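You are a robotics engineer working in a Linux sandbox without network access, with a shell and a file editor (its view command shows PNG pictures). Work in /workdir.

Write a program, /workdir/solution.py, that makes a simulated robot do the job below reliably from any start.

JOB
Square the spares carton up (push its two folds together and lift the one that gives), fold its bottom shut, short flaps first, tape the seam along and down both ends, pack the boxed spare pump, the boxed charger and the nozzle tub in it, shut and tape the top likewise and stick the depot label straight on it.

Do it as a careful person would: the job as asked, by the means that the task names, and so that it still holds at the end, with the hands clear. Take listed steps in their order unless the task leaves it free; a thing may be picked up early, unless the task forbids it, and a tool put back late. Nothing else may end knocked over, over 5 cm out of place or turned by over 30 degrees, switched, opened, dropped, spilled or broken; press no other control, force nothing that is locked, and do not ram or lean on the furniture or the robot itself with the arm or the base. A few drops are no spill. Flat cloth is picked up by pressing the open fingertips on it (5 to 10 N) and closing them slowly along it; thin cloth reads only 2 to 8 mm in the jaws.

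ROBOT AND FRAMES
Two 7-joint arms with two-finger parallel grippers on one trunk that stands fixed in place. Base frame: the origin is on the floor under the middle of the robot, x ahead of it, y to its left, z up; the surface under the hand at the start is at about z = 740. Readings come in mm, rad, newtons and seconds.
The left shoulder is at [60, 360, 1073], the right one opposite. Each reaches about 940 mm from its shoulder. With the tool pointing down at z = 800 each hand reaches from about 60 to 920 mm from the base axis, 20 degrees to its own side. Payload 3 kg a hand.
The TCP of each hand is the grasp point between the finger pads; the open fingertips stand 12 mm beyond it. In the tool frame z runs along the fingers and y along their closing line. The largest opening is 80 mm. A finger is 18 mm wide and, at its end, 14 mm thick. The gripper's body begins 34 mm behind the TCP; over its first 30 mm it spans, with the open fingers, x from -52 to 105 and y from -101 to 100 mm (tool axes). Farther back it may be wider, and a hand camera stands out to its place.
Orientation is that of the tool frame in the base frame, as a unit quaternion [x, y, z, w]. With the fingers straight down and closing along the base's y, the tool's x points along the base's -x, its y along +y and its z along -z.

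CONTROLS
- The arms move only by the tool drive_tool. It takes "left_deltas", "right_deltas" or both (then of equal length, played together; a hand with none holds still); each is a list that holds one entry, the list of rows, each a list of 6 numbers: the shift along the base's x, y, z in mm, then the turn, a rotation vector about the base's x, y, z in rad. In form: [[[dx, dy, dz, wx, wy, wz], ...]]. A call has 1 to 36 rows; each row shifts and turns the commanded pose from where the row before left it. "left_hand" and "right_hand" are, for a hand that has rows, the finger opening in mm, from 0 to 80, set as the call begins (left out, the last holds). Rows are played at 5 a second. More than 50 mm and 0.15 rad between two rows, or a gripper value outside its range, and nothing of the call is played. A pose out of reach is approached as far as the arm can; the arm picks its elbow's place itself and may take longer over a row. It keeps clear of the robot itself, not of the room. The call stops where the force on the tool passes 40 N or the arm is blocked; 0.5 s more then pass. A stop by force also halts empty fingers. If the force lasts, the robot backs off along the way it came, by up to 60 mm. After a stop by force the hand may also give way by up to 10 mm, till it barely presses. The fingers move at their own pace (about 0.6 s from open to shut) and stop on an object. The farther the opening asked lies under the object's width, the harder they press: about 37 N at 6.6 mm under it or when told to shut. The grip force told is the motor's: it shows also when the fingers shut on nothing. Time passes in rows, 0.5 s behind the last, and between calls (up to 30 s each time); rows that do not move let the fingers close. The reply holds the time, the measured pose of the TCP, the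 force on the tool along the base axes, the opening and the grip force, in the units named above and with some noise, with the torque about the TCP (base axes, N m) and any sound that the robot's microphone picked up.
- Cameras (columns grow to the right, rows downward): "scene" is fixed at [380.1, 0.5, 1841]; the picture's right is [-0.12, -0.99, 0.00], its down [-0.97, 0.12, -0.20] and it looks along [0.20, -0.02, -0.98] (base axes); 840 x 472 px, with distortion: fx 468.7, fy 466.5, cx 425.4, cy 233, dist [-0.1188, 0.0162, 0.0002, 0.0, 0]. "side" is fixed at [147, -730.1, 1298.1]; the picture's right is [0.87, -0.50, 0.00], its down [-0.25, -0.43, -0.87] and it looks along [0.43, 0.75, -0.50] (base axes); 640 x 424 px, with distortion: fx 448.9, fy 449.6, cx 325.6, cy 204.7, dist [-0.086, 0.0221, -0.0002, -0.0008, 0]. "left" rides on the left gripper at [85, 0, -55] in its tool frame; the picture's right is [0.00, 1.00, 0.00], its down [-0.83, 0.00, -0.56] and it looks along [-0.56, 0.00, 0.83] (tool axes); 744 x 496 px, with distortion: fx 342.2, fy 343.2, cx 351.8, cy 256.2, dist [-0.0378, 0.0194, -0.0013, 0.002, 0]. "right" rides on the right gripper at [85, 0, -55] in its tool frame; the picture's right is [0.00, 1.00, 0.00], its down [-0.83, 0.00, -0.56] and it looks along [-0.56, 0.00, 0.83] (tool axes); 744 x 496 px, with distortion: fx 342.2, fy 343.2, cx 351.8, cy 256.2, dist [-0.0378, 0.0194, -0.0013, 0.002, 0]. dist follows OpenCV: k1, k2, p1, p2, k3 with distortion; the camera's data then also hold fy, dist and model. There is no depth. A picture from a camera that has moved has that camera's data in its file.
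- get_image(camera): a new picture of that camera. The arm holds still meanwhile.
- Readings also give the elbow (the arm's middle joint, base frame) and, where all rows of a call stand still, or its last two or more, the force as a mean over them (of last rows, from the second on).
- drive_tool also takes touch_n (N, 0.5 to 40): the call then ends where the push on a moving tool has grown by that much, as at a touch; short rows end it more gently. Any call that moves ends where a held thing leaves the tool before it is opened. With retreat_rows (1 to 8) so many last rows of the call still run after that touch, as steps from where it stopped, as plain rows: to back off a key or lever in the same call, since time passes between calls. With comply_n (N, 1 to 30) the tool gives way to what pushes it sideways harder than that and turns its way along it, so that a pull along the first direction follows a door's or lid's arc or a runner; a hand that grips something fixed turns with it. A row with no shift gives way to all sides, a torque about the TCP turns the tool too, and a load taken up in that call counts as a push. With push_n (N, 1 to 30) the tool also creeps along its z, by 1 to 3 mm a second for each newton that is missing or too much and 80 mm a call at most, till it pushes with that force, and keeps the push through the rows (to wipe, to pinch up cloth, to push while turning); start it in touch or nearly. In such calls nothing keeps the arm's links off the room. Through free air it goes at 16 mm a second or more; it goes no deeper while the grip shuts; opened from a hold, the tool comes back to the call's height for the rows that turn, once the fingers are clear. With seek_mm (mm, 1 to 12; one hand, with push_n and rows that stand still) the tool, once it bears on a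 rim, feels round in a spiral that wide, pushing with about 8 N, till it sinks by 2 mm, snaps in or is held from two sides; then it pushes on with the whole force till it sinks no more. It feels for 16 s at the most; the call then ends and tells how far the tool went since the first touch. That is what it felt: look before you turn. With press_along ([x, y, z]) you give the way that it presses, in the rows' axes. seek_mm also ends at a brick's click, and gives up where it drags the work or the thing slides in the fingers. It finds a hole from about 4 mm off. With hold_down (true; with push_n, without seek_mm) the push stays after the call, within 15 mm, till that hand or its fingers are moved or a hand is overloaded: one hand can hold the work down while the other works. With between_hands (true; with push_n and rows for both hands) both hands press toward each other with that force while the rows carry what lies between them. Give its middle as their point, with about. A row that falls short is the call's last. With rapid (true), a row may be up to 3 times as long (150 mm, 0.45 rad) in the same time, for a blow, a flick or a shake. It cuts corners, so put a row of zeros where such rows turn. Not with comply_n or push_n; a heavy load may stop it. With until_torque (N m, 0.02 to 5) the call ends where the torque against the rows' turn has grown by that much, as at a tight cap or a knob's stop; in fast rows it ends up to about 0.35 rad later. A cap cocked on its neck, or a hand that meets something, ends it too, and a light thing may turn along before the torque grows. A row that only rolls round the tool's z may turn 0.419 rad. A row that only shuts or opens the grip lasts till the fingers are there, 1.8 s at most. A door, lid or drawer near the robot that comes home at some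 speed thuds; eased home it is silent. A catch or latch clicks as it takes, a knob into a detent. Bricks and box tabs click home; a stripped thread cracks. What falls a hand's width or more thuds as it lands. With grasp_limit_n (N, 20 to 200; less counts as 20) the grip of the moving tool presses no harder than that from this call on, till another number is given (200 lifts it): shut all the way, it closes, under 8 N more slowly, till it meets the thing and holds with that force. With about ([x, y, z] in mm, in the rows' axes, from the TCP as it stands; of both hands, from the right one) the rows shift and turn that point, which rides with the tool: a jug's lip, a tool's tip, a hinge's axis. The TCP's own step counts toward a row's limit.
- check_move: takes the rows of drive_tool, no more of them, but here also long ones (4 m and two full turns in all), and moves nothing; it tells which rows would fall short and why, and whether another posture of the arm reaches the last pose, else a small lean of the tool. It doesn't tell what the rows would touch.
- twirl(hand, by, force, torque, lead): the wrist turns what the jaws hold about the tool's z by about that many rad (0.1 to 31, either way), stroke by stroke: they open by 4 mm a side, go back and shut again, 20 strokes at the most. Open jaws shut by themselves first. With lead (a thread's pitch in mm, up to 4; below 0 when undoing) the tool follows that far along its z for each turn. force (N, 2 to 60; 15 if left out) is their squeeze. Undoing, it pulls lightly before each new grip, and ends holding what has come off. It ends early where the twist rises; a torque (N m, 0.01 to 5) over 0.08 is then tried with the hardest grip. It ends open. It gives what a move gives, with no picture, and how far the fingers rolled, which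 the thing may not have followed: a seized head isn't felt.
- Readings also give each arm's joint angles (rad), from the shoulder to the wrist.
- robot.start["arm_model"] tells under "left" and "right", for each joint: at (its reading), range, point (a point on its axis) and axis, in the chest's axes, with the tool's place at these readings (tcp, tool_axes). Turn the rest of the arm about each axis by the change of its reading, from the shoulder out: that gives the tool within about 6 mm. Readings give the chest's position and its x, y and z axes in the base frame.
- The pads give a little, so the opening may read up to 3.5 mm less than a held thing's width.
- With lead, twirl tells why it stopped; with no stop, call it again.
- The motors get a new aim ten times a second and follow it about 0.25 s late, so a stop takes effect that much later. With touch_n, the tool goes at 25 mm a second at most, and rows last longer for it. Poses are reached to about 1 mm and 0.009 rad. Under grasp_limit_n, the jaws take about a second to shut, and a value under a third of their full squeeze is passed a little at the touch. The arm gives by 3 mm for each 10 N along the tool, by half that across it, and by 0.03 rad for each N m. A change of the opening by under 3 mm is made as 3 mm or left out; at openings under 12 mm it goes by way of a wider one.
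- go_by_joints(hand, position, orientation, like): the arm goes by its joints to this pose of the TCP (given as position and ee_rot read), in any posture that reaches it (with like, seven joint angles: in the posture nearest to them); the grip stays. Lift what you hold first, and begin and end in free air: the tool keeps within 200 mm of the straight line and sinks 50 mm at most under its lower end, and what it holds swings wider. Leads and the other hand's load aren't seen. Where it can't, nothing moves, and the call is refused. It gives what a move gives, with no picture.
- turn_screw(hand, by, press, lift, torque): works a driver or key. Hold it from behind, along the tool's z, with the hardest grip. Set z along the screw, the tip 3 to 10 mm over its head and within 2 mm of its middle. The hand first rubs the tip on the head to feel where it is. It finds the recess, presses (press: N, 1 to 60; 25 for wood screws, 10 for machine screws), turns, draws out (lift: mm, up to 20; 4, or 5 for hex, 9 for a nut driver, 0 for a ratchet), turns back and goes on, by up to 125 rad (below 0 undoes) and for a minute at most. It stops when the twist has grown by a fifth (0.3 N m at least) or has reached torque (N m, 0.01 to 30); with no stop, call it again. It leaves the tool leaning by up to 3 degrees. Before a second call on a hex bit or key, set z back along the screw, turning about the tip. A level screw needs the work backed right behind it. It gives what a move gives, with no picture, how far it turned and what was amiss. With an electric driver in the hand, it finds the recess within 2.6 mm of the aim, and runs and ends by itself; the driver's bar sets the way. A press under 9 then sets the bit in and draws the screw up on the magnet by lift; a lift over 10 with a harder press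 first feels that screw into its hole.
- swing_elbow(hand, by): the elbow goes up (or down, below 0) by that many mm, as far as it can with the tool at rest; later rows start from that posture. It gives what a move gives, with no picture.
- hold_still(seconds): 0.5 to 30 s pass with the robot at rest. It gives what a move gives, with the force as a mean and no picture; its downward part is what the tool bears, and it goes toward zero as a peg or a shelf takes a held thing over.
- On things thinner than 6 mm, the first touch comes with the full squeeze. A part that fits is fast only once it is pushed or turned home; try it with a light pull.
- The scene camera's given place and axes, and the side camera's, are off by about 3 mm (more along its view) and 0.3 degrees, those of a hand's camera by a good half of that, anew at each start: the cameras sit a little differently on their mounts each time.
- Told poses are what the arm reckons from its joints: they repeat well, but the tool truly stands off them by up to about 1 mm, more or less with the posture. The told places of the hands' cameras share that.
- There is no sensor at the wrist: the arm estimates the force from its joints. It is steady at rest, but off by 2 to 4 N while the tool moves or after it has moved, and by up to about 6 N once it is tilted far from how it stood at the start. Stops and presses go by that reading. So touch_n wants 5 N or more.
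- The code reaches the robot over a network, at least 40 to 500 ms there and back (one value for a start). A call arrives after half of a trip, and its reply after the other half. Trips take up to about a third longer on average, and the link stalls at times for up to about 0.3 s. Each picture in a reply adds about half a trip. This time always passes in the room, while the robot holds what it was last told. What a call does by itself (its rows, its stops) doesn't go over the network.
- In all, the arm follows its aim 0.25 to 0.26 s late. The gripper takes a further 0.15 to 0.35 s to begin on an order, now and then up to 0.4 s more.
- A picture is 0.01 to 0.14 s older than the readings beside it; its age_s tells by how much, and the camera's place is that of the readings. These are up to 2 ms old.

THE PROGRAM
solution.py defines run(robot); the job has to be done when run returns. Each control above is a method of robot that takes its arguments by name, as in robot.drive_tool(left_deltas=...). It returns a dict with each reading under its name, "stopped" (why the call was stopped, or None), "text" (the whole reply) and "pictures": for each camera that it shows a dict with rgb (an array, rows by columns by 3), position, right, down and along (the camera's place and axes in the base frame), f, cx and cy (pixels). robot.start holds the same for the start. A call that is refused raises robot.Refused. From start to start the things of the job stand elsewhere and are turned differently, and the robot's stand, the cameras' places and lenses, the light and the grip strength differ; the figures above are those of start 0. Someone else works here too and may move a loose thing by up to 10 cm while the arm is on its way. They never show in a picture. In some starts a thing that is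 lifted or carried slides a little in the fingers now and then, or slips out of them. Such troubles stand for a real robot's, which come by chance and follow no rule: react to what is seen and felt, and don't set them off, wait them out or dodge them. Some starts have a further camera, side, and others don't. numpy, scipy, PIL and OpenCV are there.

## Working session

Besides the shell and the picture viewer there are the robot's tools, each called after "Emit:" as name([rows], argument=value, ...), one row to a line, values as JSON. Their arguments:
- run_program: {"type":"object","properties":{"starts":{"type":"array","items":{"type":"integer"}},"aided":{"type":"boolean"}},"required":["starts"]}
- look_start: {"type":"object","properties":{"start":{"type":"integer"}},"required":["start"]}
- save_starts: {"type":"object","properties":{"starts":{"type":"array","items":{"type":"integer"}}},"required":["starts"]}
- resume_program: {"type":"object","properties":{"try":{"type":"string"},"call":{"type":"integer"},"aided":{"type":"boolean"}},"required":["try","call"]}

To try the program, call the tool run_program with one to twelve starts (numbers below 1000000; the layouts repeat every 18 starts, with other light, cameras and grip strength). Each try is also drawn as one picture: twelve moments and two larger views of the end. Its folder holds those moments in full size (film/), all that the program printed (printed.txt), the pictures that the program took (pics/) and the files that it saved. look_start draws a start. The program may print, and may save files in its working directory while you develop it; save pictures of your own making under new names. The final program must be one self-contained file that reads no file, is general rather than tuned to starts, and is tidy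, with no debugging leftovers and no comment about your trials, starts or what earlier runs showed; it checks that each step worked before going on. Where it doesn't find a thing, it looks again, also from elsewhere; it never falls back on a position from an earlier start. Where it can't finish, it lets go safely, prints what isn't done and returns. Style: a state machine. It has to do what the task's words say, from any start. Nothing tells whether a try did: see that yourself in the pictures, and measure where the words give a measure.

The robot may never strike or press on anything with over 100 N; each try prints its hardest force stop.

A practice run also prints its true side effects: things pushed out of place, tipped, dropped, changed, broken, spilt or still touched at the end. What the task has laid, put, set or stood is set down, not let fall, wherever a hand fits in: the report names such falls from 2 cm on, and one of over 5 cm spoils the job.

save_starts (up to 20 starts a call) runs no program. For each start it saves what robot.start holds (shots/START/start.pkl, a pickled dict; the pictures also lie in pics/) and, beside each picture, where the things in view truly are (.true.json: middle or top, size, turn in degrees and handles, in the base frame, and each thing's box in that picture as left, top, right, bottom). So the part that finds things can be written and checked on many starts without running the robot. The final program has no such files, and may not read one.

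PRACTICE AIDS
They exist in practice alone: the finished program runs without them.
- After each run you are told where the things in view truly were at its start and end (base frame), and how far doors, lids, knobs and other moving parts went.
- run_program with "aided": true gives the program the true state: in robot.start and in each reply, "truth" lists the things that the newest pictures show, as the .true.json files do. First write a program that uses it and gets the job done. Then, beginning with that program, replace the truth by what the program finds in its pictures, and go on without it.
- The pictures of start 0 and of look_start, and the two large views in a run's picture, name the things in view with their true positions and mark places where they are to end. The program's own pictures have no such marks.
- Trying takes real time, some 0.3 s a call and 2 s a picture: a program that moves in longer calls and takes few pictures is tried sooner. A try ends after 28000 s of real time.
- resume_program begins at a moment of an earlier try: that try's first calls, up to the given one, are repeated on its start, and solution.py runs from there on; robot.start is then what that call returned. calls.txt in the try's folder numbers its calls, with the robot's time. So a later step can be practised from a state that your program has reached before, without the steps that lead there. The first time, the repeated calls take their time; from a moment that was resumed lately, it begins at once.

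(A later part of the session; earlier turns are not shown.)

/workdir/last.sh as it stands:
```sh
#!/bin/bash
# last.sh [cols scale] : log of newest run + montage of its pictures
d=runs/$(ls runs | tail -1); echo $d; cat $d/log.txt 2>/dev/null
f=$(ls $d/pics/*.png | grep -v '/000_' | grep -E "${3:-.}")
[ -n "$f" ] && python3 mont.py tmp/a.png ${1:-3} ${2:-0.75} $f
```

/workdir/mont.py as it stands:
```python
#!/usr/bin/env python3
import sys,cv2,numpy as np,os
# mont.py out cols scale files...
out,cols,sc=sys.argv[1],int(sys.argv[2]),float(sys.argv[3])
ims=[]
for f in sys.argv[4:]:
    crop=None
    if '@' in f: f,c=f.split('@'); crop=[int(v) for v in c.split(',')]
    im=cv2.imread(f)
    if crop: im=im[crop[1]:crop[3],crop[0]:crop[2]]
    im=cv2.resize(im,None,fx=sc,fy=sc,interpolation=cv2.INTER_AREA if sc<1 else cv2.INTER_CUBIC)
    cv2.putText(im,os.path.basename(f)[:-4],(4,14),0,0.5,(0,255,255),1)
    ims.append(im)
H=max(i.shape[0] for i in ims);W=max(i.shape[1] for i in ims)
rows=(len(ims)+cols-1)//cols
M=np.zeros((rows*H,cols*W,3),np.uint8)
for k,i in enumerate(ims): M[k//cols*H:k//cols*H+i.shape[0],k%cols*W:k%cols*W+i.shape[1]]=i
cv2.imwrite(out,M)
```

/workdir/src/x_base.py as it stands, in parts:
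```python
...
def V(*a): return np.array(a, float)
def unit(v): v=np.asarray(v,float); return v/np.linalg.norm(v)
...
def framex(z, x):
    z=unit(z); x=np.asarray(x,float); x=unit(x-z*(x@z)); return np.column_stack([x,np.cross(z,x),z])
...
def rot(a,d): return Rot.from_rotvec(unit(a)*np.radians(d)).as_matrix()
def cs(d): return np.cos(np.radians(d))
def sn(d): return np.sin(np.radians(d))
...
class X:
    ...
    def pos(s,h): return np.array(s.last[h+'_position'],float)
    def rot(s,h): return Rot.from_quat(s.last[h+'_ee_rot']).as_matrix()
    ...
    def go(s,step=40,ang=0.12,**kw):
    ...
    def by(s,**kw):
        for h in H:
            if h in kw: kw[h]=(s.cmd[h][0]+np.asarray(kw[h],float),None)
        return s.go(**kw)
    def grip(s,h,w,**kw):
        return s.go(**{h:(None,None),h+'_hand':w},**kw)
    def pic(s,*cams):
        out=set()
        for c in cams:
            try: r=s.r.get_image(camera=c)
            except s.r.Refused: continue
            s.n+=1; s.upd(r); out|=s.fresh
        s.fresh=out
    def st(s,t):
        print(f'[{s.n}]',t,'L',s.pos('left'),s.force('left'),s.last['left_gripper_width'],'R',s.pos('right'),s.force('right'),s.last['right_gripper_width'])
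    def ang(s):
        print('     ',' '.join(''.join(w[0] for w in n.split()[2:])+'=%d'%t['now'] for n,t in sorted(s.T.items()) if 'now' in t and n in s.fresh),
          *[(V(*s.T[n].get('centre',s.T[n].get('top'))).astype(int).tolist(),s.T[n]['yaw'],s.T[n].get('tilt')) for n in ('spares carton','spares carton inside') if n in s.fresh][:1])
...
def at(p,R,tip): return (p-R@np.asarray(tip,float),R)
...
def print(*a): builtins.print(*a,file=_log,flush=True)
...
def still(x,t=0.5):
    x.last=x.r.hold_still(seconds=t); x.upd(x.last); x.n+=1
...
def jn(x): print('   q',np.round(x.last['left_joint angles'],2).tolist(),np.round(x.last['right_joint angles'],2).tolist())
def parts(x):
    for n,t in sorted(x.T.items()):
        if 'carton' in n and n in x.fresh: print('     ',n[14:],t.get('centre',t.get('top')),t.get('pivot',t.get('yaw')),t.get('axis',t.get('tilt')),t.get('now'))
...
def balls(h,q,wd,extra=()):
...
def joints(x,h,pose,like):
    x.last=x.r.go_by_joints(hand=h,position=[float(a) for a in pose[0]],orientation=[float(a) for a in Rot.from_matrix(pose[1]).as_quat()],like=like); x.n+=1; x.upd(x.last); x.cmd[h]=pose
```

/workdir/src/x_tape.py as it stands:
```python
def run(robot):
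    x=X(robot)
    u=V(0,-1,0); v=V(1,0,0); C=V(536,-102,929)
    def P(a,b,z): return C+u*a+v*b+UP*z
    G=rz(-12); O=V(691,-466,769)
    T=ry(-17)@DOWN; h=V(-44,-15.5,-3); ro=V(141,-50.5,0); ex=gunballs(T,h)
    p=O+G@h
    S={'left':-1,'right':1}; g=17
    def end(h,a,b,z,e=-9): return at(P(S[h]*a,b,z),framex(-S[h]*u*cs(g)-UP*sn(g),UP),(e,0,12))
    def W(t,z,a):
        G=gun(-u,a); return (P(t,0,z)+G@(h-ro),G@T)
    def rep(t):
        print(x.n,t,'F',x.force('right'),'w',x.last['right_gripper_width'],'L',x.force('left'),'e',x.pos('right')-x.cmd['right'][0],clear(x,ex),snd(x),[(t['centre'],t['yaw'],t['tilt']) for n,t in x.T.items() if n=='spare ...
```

```bash
cd /workdir && ./last.sh 1 0.85 'left' | sed 's/\[(\[4[45].\.0, -10[12]\.0, 876.0\], -90.0, 90)\].*//'; tail -2 runs/$(ls runs | tail -1)/calls.txt
```

```text
runs/037_start16
2 edge F [-4.8 -0.2 -5.9] w 22.0 L [-1.3  6.3 25.7] e [-0.5  1.2 -1. ] 54 elbow-fore [] 
3 round F [-1.9 -0.8 -2.7] w 22.0 L [-1.4  5.6 25.6] e [-0.9  0.8 -0.3] 59 elbow-fore [] 
  STOP 4 stopped in row 8 (right hand): the force on the tool changed by as much as was asked; the commanded pose now lies on the row's line, as far along as the tool got
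5 touch F [-2.5  1.4 -5.6] w 22.4 L [-0.6 -1.   0. ] e [-0.2  0.5 -0.7] 62 elbow-fore [] 
134.8246985591442
6 press F [-2.   0.  -6.2] w 22.4 L [-1.8  5.7 26. ] e [-0.4  0.5 -0.7] 63 elbow-fore [] 
8 (133.8, -20) F [-2.4  9.3  4. ] w 22.0 L [-2.1  5.1 25.7] e [-1.2  5.   5. ] 66 elbow-fore [] 
10 (133.8, -35) F [-4.1  1.8 -7.2] w 22.4 L [-1.6  5.  25.5] e [ 1.   0.2 -0.2] 81 elbow-fore [] 
12 (133.8, -50) F [-3.5  3.5 -5.1] w 22.4 L [-1.6  4.7 25.4] e [ 1.1  0.2 -0.2] 83 elbow-fore [] 
14 (133.8, -60) F [-0.9  1.7 -5.3] w 22.4 L [-1.7  4.9 25.4] e [ 0.6  0.  -0.1] 84 elbow-fore [] 
{'name': 'red tape gun', 'centre': [538.0, 137.0, 975.0], 'size': [307.0, 125.0, 58.0], 'yaw': -90.0, 'tilt': 90, 'foot_top_z': [850.0, 1100.0], 'handles': [[538.0, 228.0, 1002.0]]}
15 125 F [-1.9 -0.7 -8.3] w 22.4 L [-1.5  5.2 25.4] e [ 0.3  0.3 -0.4] 71 cam-roll [] 
16 135 F [-3.2  3.1 -6.5] w 22.5 L [-1.6  5.4 25.7] e [ 1.3 -0.3 -0.7] 49 cam-roll [] 
17 140 F [-4.5  4.1 -6.7] w 22.5 L [-1.8  5.  25.5] e [ 1.   0.3 -0.7] 38 cam-roll ['heard: snap'] 
18 133.8 F [-4.1 -2.8 -7. ] w 22.5 L [-1.5  4.3 25.3] e [ 1.2 -0.5 -1.1] 67 elbow-fore [] 
20 back F [-3.6 -2.8 -6.5] w 22.5 L [ 1.1 -1.  -0.8] e [ 1.3 -0.4 -1.1] 143 finger-cam [] 
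   q [-0.38, 0.45, 0.22, 1.95, 1.16, 1.68, 0.72] [0.09, 0.02, -0.27, 2.15, -0.01, 0.68, 0.03]
{'name': 'red tape gun', 'centre': [693.0, -465.0, 769.0], 'size': [307.0, 125.0, 58.0], 'yaw': -12.0, 'tilt': 0, 'foot_top_z': [740.0, 798.0], 'handles': [[597.0, -463.0, 769.0]]}
       [451.0, -102.0, 876.0] -90.0 90 None
      back bottom flap [582.0, -103.0, 927.0] [625.0, -104.0, 927.0] [-0.01, -1.0, 0.0] 90.3
      front bottom flap [494.0, -103.0, 927.0] [451.0, -102.0, 927.0] [0.01, 1.0, 0.0] 90.3
      inside [538.0, -103.0, 921.0] -90.0 None None
      left bottom flap [538.0, -24.0, 923.0] [539.0, 19.0, 923.0] [1.0, -0.01, 0.0] 90.0
      left top flap [539.0, 18.0, 787.0] [539.0, 19.0, 830.0] [-1.0, 0.01, 0.0] 1.3
      left wall [539.0, 19.0, 876.0] [624.0, 17.0, 876.0] [0.0, 0.0, 1.0] 89.9
      right bottom flap [537.0, -182.0, 923.0] [537.0, -225.0, 923.0] [-1.0, 0.01, 0.0] 90.0
      right top flap [537.0, -225.0, 787.0] [537.0, -225.0, 830.0] [1.0, -0.01, 0.0] -0.0
      right wall [537.0, -225.0, 876.0] [452.0, -222.0, 876.0] [0.0, 0.0, 1.0] 89.9
193 545.8 s get_image
194 546.4 s get_image
```

View /workdir/tmp/a.png

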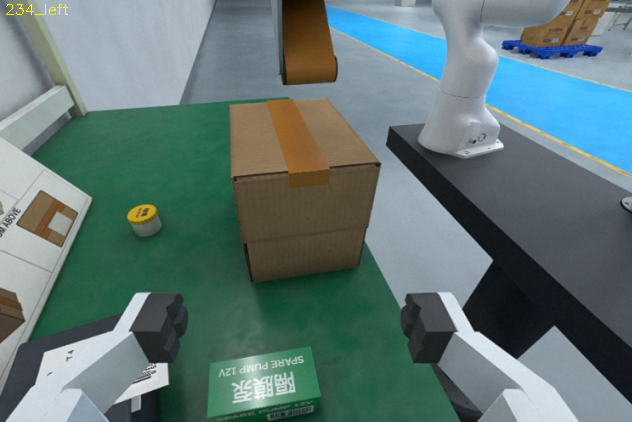

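```bash
cd /workdir && cat src/x_base.py src/x_tape.py - > solution.py <<'EOF'
    RL=framex(-UP,-u)
    x.cmd['right']=W(-112,7,115); x.cmd['left']=(P(50,0,2),RL)
    x.go(left=(P(50,0,-2),RL))
    x.go(right=W(-128,8,115),step=4); rep('edge')
    x.go(right=[W(-142,8,115),W(-144,-16,118),W(-138,-16,118)],step=6); rep('round')
    def tt(a=118): return round(float(-(x.pos('right')-W(0,-8,a)[0])@u),1)
    x.go(right=[(None,None)]*6,push_n=8,press_along=list(u)); rep(('push',tt()))
    for k in range(3):
        x.by(right=-UP*15,step=3,push_n=8,press_along=list(u)); rep(('down',tt())); print(x.pos('right')-W(0,0,118)[0])
    still(x,1); rep(('still',tt())); t=tt()
    print(x.T['red tape gun'])
    for a in (128,135,140):
        x.go(right=W(-t-1,-60,a),ang=0.05); rep(a)
    x.go(right=W(-195,-60,125),step=10); rep(t); x.cmd['right']=(x.pos('right'),x.rot('right'))
    x.go(left=[(P(50,20,170),RL),(V(600,50,1230),RL),(V(580,350,1230),RL)],step=20); rep('back')
    x.go(right=[W(-195,40,130),W(-100,100,165)],step=20,ang=0.06)
    x.go(left=(V(600,250,1010),framex(unit(V(-0.2,-1,-0.1)),UP)),ang=0.06); x.pic('left')
    x.go(right=W(180,100,160),step=20,ang=0.06)
    joints(x,'right',(p+UP*300,G@T),[0,0.17,-0.19,2.25,0.06,0.43,0]); jn(x)
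    x.go(right=(p+UP*30,G@T),step=25); x.go(right=(p,G@T),step=6); x.grip('right',50); x.by(right=UP*200)
EOF
```

```text
(no output)
```

Emit:
resume_program(try="035_start16", call=162, aided=true)

```text
start 16: the program ran to its end; ended at 537 s after 24 calls; force stops 0; side effects: none; picture: runs/038_start16/film.png
truly, at the start (base frame, mm): spares carton middle [610.0, -107.0, 742.0], turned -84.0 degrees; boxed spare pump middle [620.0, 175.0, 763.0], turned -1.0 degrees; spares carton inside top [566.0, -111.0, 828.0], turned -84.0 degrees; boxed charger middle [563.0, 286.0, 759.0], turned -125.0 degrees; nozzle tub middle [803.0, -146.0, 759.0], turned 87.0 degrees; depot label middle [767.0, 147.0, 815.0], turned -79.0 degrees; spares carton front bottom flap middle [517.0, -116.0, 742.0], turned to 0.0 degrees (shut 90.0, open 0.0); spares carton left bottom flap middle [517.0, -81.0, 749.0], turned to 0.0 degrees (shut 90.0, open 0.0); spares carton back bottom flap middle [533.0, -285.0, 752.0], turned to 0.0 degrees (shut 90.0, open 0.0); spares carton left wall middle [606.0, -72.0, 749.0], turned to 2.0 degrees (shut 90.0, open 0.0); spares carton back wall middle [627.0, -276.0, 752.0], turned to 178.0 degrees (shut 90.0, open 0.0); spares carton right bottom flap middle [541.0, -319.0, 745.0], turned to -0.0 degrees (shut 90.0, open 0.0); spares carton right wall middle [630.0, -311.0, 745.0], turned to 2.0 degrees (shut 90.0, open 0.0); label feeder middle [793.0, 152.0, 777.0], turned -79.0 degrees; spares carton left top flap middle [696.0, -63.0, 749.0], turned to 0.0 degrees (shut 90.0, open 0.0); spares carton front top flap middle [703.0, -97.0, 742.0], turned to 0.0 degrees (shut 90.0, open 0.0)
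truly, at the end (base frame, mm): spares carton middle [451.0, -102.0, 876.0], turned -90.0 degrees; boxed spare pump middle [620.0, 175.0, 763.0], turned -1.0 degrees; spares carton inside top [538.0, -102.0, 921.0], turned -90.0 degrees; boxed charger middle [563.0, 286.0, 759.0], turned -125.0 degrees; nozzle tub middle [803.0, -146.0, 759.0], turned 87.0 degrees; depot label middle [767.0, 147.0, 815.0], turned -79.0 degrees; red tape gun middle [694.0, -466.0, 769.0], turned -12.0 degrees; spares carton left wall middle [539.0, 20.0, 876.0], turned to 89.9 degrees (shut 90.0, open 0.0); spares carton right wall middle [537.0, -224.0, 876.0], turned to 89.9 degrees (shut 90.0, open 0.0); spares carton left bottom flap middle [538.0, -24.0, 923.0], turned to 90.0 degrees (shut 90.0, open 0.0); spares carton right bottom flap middle [537.0, -181.0, 923.0], turned to 90.0 degrees (shut 90.0, open 0.0); label feeder middle [793.0, 152.0, 777.0], turned -79.0 degrees; spares carton right top flap middle [537.0, -224.0, 787.0], turned to -0.0 degrees (shut 90.0, open 0.0); spares carton left top flap middle [539.0, 19.0, 787.0], turned to 1.3 degrees (shut 90.0, open 0.0); spares carton back bottom flap middle [581.0, -102.0, 927.0], turned to 90.3 degrees (shut 90.0, open 0.0); spares carton front bottom flap middle [494.0, -102.0, 927.0], turned to 90.3 degrees (shut 90.0, open 0.0)
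truly, parts that move: spares carton front bottom flap turns from 90 (shut) to 0 (open) degrees: 0 at the start, 0 to 90.3 on the way, 90.3 at the end; spares carton left bottom flap turns from 90 (shut) to 0 (open) degrees: 0 at the start, 0 to 90 on the way, 90 at the end; spares carton back bottom flap turns from 90 (shut) to 0 (open) degrees: 0 at the start, 0 to 90.3 on the way, 90.3 at the end; spares carton left wall turns from 90 (shut) to 0 (open) degrees: 2 at the start, 2 to 89.9 on the way, 89.9 at the end; spares carton back wall turns from 90 (shut) to 0 (open) degrees: 178 at the start, 90.1 to 178 on the way, 90.1 at the end; spares carton right bottom flap turns from 90 (shut) to 0 (open) degrees: -0 at the start, -0 to 90 on the way, 90 at the end; spares carton right wall turns from 90 (shut) to 0 (open) degrees: 2 at the start, 2 to 89.9 on the way, 89.9 at the end; spares carton left top flap turns from 90 (shut) to 0 (open) degrees: 0 at the start, 0 to 1.3 on the way, 1.3 at the end
```

```bash
cd /workdir && ./last.sh 1 0.85 'left' | sed 's/\[(\[4[45].\.0, -10[12]\.0, 876.0\], -90.0, 90)\].*//'; tail -2 runs/$(ls runs | tail -1)/calls.txt
```

```text
runs/038_start16
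2 edge F [-4.6 -0.5 -5.9] w 22.0 L [-1.4  6.4 25.7] e [-0.5  1.2 -1. ] 54 elbow-fore [] 
3 round F [-2.1  2.7 -3.7] w 22.0 L [-1.5  5.6 25.9] e [-0.8  1.3  0.4] 63 elbow-fore ['heard: rip'] 
4 ('push', 135.8) F [-2.6  5.3 -3.1] w 22.4 L [-1.   5.4 25.4] e [0. 0. 0.] 63 elbow-fore [] 
5 ('down', 132.4) F [-2.7  5.2 -3.2] w 22.8 L [-1.   5.4 25.4] e [0. 0. 0.] 75 elbow-fore ['heard: rip'] 
[ -1.5 132.4 -30.1]
6 ('down', 129.5) F [-5.1  4.  -4.1] w 23.1 L [-1.   5.4 25.3] e [0. 0. 0.] 77 cam-roll ['heard: rip'] 
[ -1.7 129.5 -45.3]
7 ('down', 126.4) F [-5.4  5.8 -4.4] w 23.7 L [-1.   5.3 25.3] e [0. 0. 0.] 78 cam-roll [] 
[ -1.6 126.4 -61. ]
8 ('still', 126.3) F [-5.4  5.5 -4.5] w 23.7 L [-1.   5.2 25.3] e [ 0.  -0.1  0. ] 78 cam-roll [] 
{'name': 'red tape gun', 'centre': [535.0, 124.0, 976.0], 'size': [307.0, 125.0, 58.0], 'yaw': -90.0, 'tilt': 91, 'foot_top_z': [838.0, 1114.0], 'handles': [[536.0, 211.0, 1014.0]]}
9 128 F [-3.   0.8 -7.1] w 24.1 L [-0.9  5.8 25.6] e [ 1.4 -2.5  0. ] 56 cam-roll [] 
10 135 F [-3.2  4.7 -6.6] w 24.1 L [-1.   5.4 25.6] e [ 0.1 -1.5  1.2] 40 cam-roll [] 
11 140 F [-4.7 10.3 -3.9] w 24.3 L [-0.6  4.1 25.1] e [-1.   0.9  2.6] 32 cam-roll [] 
12 126.3 F [-3.2 -0.1 -5.7] w 23.7 L [-0.6  4.4 24.8] e [ 1.4 -3.2 -0.3] 67 elbow-fore [] 
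14 back F [-3.4  0.3 -5.8] w 23.7 L [-0.1 -0.6  0. ] e [ 0.6 -0.1 -0.2] 143 finger-cam [] 
   q [-0.39, 0.45, 0.23, 1.96, 1.15, 1.68, 0.72] [0.1, 0.02, -0.29, 2.16, -0.0, 0.67, 0.02]
185 535.1 s drive_tool
186 537.0 s drive_tool
```

View /workdir/tmp/a.png

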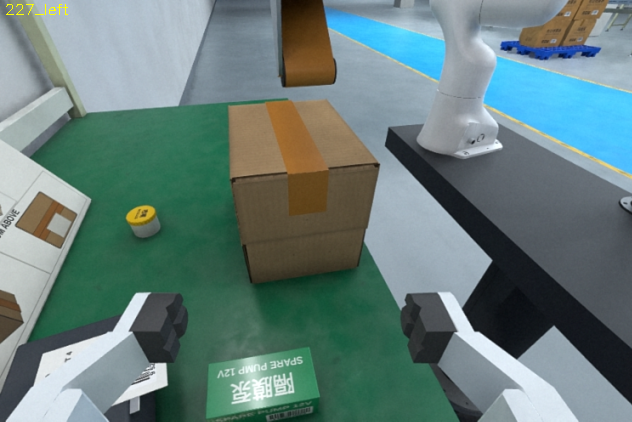

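```bash
cd /workdir && cat src/x_base.py - > solution.py <<'EOF'
def run(robot):
    x=X(robot); x.pic('side')
    u=V(0,-1,0); w=V(1,0,0); g=22
    def hands(C,roll,half):
        c=UP*cs(roll)+w*sn(roll); o={}
        for h,s in (('left',1),('right',-1)):
            R=framex(s*u*cs(g)-c*sn(g),c); o[h]=at(C-s*u*half,R,(9,0,12))
        return o
    def seq(L): return {h:[o[h] for o in L] for h in H}
    def low(): return [min((round(b[1][2]-b[2]-740),b[0]) for b in balls(h,x.last[h+'_joint angles'],40)) for h in H]
    def turn(C0,off,r0,r1,C1):
        A=C0+off; B=C1+rot(-u,r1-r0)@off
        x.go(**hands(A+UP*60,r0,170),left_hand=40,right_hand=40,ang=0.08); x.go(**hands(A,r0,135),step=20); x.st('near'); jn(x); print(low())
        x.go(**hands(A,r0,119.5),step=4); x.st('squeeze'); x.ang()
        x.go(**hands(A+UP*70,r0,119.5),step=15); x.st('lift'); x.ang()
        x.go(**seq([hands(A*(1-k)+B*k+UP*70,r0+(r1-r0)*k,119.5) for k in np.linspace(0,1,25)[1:]]),ang=0.08); x.st('turned'); jn(x); x.pic('side'); x.ang()
        x.go(**hands(B+UP*2,r1,119.5),step=10); x.st('down'); x.ang(); print(low())
        x.go(**hands(B+UP*2,r1,130),step=3); x.go(**seq([hands(B+UP*2,r1,140),hands(B+UP*80,r1,170)]),step=15); x.st('open'); x.ang()
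    x.go(**hands(V(538,-102,1050),20,220),ang=0.08)
    turn(V(538,-102,875.5),w*40+UP*10,45,-45,V(500,-150,828.5))
    turn(V(500,-150,828.5),w*25+UP*45,65,-25,V(540,-150,793))
    x.go(**hands(V(538,-150,1100),0,260),ang=0.08); x.pic('side','scene'); parts(x)
EOF
```

```text
(no output)
```

Emit:
resume_program(try="038_start16", call=186, aided=true)

```text
start 16: the program ran to its end; ended at 593 s after 23 calls; force stops 3, the hardest at 48 N; side effects: none; picture: runs/039_start16/film.png
truly, at the start (base frame, mm): spares carton middle [610.0, -107.0, 742.0], turned -84.0 degrees; boxed spare pump middle [620.0, 175.0, 763.0], turned -1.0 degrees; spares carton inside top [566.0, -111.0, 828.0], turned -84.0 degrees; boxed charger middle [563.0, 286.0, 759.0], turned -125.0 degrees; nozzle tub middle [803.0, -146.0, 759.0], turned 87.0 degrees; depot label middle [767.0, 147.0, 815.0], turned -79.0 degrees; spares carton front bottom flap middle [517.0, -116.0, 742.0], turned to 0.0 degrees (shut 90.0, open 0.0); spares carton left bottom flap middle [517.0, -81.0, 749.0], turned to 0.0 degrees (shut 90.0, open 0.0); spares carton back bottom flap middle [533.0, -285.0, 752.0], turned to 0.0 degrees (shut 90.0, open 0.0); spares carton left wall middle [606.0, -72.0, 749.0], turned to 2.0 degrees (shut 90.0, open 0.0); spares carton back wall middle [627.0, -276.0, 752.0], turned to 178.0 degrees (shut 90.0, open 0.0); spares carton right bottom flap middle [541.0, -319.0, 745.0], turned to -0.0 degrees (shut 90.0, open 0.0); spares carton right wall middle [630.0, -311.0, 745.0], turned to 2.0 degrees (shut 90.0, open 0.0); label feeder middle [793.0, 152.0, 777.0], turned -79.0 degrees; spares carton left top flap middle [696.0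, -63.0, 749.0], turned to 0.0 degrees (shut 90.0, open 0.0); spares carton front top flap middle [703.0, -97.0, 742.0], turned to 0.0 degrees (shut 90.0, open 0.0)
truly, at the end (base frame, mm): spares carton middle [462.0, -150.0, 876.0], turned -90.0 degrees; boxed spare pump middle [620.0, 175.0, 763.0], turned -1.0 degrees; spares carton inside top [549.0, -151.0, 921.0], turned -90.0 degrees; boxed charger middle [563.0, 286.0, 759.0], turned -125.0 degrees; nozzle tub middle [803.0, -146.0, 759.0], turned 87.0 degrees; depot label middle [767.0, 147.0, 815.0], turned -79.0 degrees; spares carton left bottom flap middle [549.0, -72.0, 923.0], turned to 89.9 degrees (shut 90.0, open 0.0); spares carton right bottom flap middle [549.0, -229.0, 923.0], turned to 89.9 degrees (shut 90.0, open 0.0); spares carton left wall middle [549.0, -29.0, 876.0], turned to 89.9 degrees (shut 90.0, open 0.0); spares carton right wall middle [549.0, -272.0, 876.0], turned to 89.9 degrees (shut 90.0, open 0.0); spares carton front bottom flap middle [505.0, -150.0, 927.0], turned to 90.2 degrees (shut 90.0, open 0.0); spares carton back bottom flap middle [593.0, -151.0, 927.0], turned to 90.2 degrees (shut 90.0, open 0.0); spares carton right top flap middle [549.0, -272.0, 787.0], turned to 1.1 degrees (shut 90.0, open 0.0); spares carton back wall middle [636.0, -151.0, 876.0], turned to 90.1 degrees (shut 90.0, open 0.0); red tape gun middle [694.0, -467.0, 769.0], turned -12.0 degrees; label feeder middle [793.0, 152.0, 777.0], turned -79.0 degrees
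truly, parts that move: spares carton front bottom flap turns from 90 (shut) to 0 (open) degrees: 0 at the start, 0 to 90.3 on the way, 90.2 at the end; spares carton left bottom flap turns from 90 (shut) to 0 (open) degrees: 0 at the start, 0 to 90 on the way, 89.9 at the end; spares carton back bottom flap turns from 90 (shut) to 0 (open) degrees: 0 at the start, 0 to 90.3 on the way, 90.2 at the end; spares carton left wall turns from 90 (shut) to 0 (open) degrees: 2 at the start, 2 to 90 on the way, 89.9 at the end; spares carton back wall turns from 90 (shut) to 0 (open) degrees: 178 at the start, 90 to 178 on the way, 90.1 at the end; spares carton right bottom flap turns from 90 (shut) to 0 (open) degrees: -0 at the start, -0 to 90 on the way, 89.9 at the end; spares carton right wall turns from 90 (shut) to 0 (open) degrees: 2 at the start, 2 to 90 on the way, 89.9 at the end; spares carton left top flap turns from 90 (shut) to 0 (open) degrees: 0 at the start, 0 to 2 on the way, 1.5 at the end
```

```bash
cd /workdir && ./last.sh 3 0.7 'side|scene' ; tail -2 runs/$(ls runs | tail -1)/calls.txt
```

```text
runs/039_start16
[4] near L [574.8  46.8 884.6] [ 2.7  0.4 -0.7] 40.0 R [ 575.  -253.   884.1] [-3.2  3.7 -3.9] 40.0
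   q [-0.07, 0.65, 0.35, 1.94, 1.24, 1.22, 1.46] [0.05, 0.62, -0.22, 1.94, 1.15, 1.66, 1.31]
[(-28, 'fore'), (83, 'slab')]
[5] squeeze L [576.   34.9 884.1] [1.9 7.7 0.1] 40.2 R [ 576.1 -240.7  883.8] [-2.5 -6.7 -2.6] 40.0
      bbf=90 btf=1 bw=90 fbf=90 lbf=90 ltf=1 lw=89 rbf=90 rtf=0 rw=89 ([452, -102, 876], -90.0, 90)
[6] lift L [575.6  35.5 953.1] [ 1.4  8.2 -0.8] 40.0 R [ 575.8 -240.4  952.8] [-3.1 -2.9 -4.8] 40.0
      bbf=90 btf=1 bw=90 fbf=90 ftf=0 lbf=90 ltf=1 lw=89 rbf=90 rtf=0 rw=89 ([452, -101, 945], -90.0, 90)
  STOP 7 stopped in row 23 (left hand): the force on the tool passed its limit at 47 N (the readings are from after the stop); the commanded pose is now the measured one
[7] turned L [502.4  -2.6 953.2] [0.7 2.9 9.3] 38.6 R [ 501.4 -280.7  938.9] [-3.3  5.  -2.9] 40.0
   q [0.02, 0.21, 0.5, 2.39, 2.05, 0.86, -0.2] [0.0, 0.12, -0.22, 2.55, 1.45, 1.31, -0.17]
      bbf=90 bw=90 fbf=90 ftf=0 lbf=90 ltf=1 lw=90 rbf=90 rtf=0 rw=90 ([443, -137, 876], -81.0, 90)
  STOP 9 stopped in row 3 (left hand): the force on the tool passed its limit at 48 N (the readings are from after the stop); the commanded pose is now the measured one
[9] down L [503.9   0.3 952.1] [1.8 2.8 6. ] 35.2 R [ 500.9 -280.7  928.3] [-1.8  3.5 -3.3] 40.0
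      bbf=90 bw=90 fbf=90 ftf=-1 lbf=90 ltf=1 lw=90 rbf=90 rtf=0 rw=90 ([445, -138, 876], -81.0, 90)
[(46, 'fore'), (137, 'slab')]
  STOP 10 stopped in row 9 (left hand): the force on the tool passed its limit at 47 N (the readings are from after the stop); the commanded pose is now the measured one
[11] open L [492.3  34.1 943.3] [ 1.6  1.4 -0.2] 25.4 R [ 492.5 -333.9  945.9] [-4.   7.4 -5.2] 40.0
      bbf=90 bw=90 fbf=90 ftf=-1 lbf=89 ltf=1 lw=90 rbf=90 rtf=0 rw=90 ([448, -146, 876], -81.0, 90)
  OFF 12 left 3.3 0.01 [-0.072, 0.513, 0.365, 2.089, 1.295, 1.335, 1.758] []
  OFF 13 left 3.1 0.01 [-0.007, 0.682, 0.372, 2.0, 1.316, 1.251, 1.693] []
[13] near L [520.2  -1.2 869.1] [3.1 1.8 0.7] 40.4 R [ 521.2 -299.6  870.8] [-3.9  2.  -3.4] 40.0
   q [-0.01, 0.68, 0.37, 2.0, 1.32, 1.25, 1.69] [-0.02, 0.65, -0.26, 1.99, 1.05, 1.81, 1.52]
[(-68, 'fore'), (47, 'slab')]
[14] squeeze L [523.  -10.3 869.3] [ 1.5 15.   4.2] 39.6 R [ 521.7 -289.8  872.1] [-4.1 -8.7 -4.6] 40.2
      bbf=90 bw=90 fbf=90 ftf=0 lbf=89 ltf=1 lw=90 rbf=89 rtf=0 rw=90 ([449, -161, 877], -82.0, 90)
[15] lift L [523.9 -10.9 937. ] [ 4.9 13.7 -5.2] 41.3 R [ 522.5 -289.7  941.6] [ -2.3 -10.8  -4.1] 40.6
      bbf=90 bw=90 fbf=90 ftf=0 lbf=89 ltf=1 lw=90 rbf=89 rtf=0 rw=90 ([449, -160, 945], -82.0, 90)
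[16] turned L [496.9 -13.  880.8] [ 0.3 10.3 -0.2] 40.4 R [ 496.8 -288.6  884.3] [-3.9 -4.6 -4.1] 40.0
   q [0.08, 0.41, 0.46, 2.31, 2.03, 0.83, -0.14] [-0.03, 0.27, -0.2, 2.48, 1.41, 1.32, -0.07]
      bbf=90 bw=90 fbf=90 ftf=1 lbf=89 ltf=1 lw=89 rbf=89 rtf=0 rw=89 ([462, -151, 876], -90.0, 90)
[18] down L [496.6 -13.1 813.6] [1.1 9.2 1.1] 40.4 R [ 496.5 -287.9  816.5] [-3.2 -5.7 -4.1] 40.0
      bbf=90 btf=0 fbf=90 ftf=0 lbf=89 ltf=2 lw=89 rbf=89 rtf=1 rw=89 ([462, -150, 876], -90.0, 90)
[(-99, 'fore'), (41, 'slab')]
  OFF 20 left 3.1 0.01 [0.01, 0.326, 0.419, 2.402, 1.943, 0.902, -0.098] []
[20] open L [496.3  33.5 891.6] [ 1.1 -0.1  0.5] 40.4 R [ 496.4 -333.6  894.7] [-3.6  4.4 -4.6] 40.0
      bbf=90 bw=90 fbf=90 ftf=0 lbf=89 ltf=1 lw=89 rbf=89 rtf=1 rw=89 ([462, -150, 876], -90.0, 90)
       [462.0, -150.0, 876.0] -90.0 90 None
      back bottom flap [593.0, -151.0, 927.0] [636.0, -151.0, 927.0] [0.0, -1.0, 0.0] 90.2
      back wall [636.0, -151.0, 876.0] [634.0, -271.0, 876.0] [0.0, 0.0, 1.0] 90.1
      front bottom flap [505.0, -150.0, 927.0] [462.0, -150.0, 927.0] [0.0, 1.0, 0.0] 90.2
      inside [549.0, -151.0, 921.0] -90.0 None None
      left bottom flap [549.0, -72.0, 923.0] [549.0, -29.0, 923.0] [1.0, 0.0, 0.0] 89.9
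      left top flap [549.0, -30.0, 787.0] [549.0, -29.0, 830.0] [-1.0, 0.0, 0.0] 1.5
      left wall [549.0, -29.0, 876.0] [634.0, -31.0, 876.0] [0.0, 0.0, 1.0] 89.9
      right bottom flap [549.0, -229.0, 923.0] [549.0, -272.0, 923.0] [-1.0, 0.0, 0.0] 89.9
      right top flap [549.0, -272.0, 787.0] [549.0, -272.0, 830.0] [1.0, 0.0, 0.0] 1.1
      right wall [549.0, -272.0, 876.0] [464.0, -270.0, 876.0] [0.0, 0.0, 1.0] 89.9
208 591.7 s get_image
209 592.3 s get_image
```

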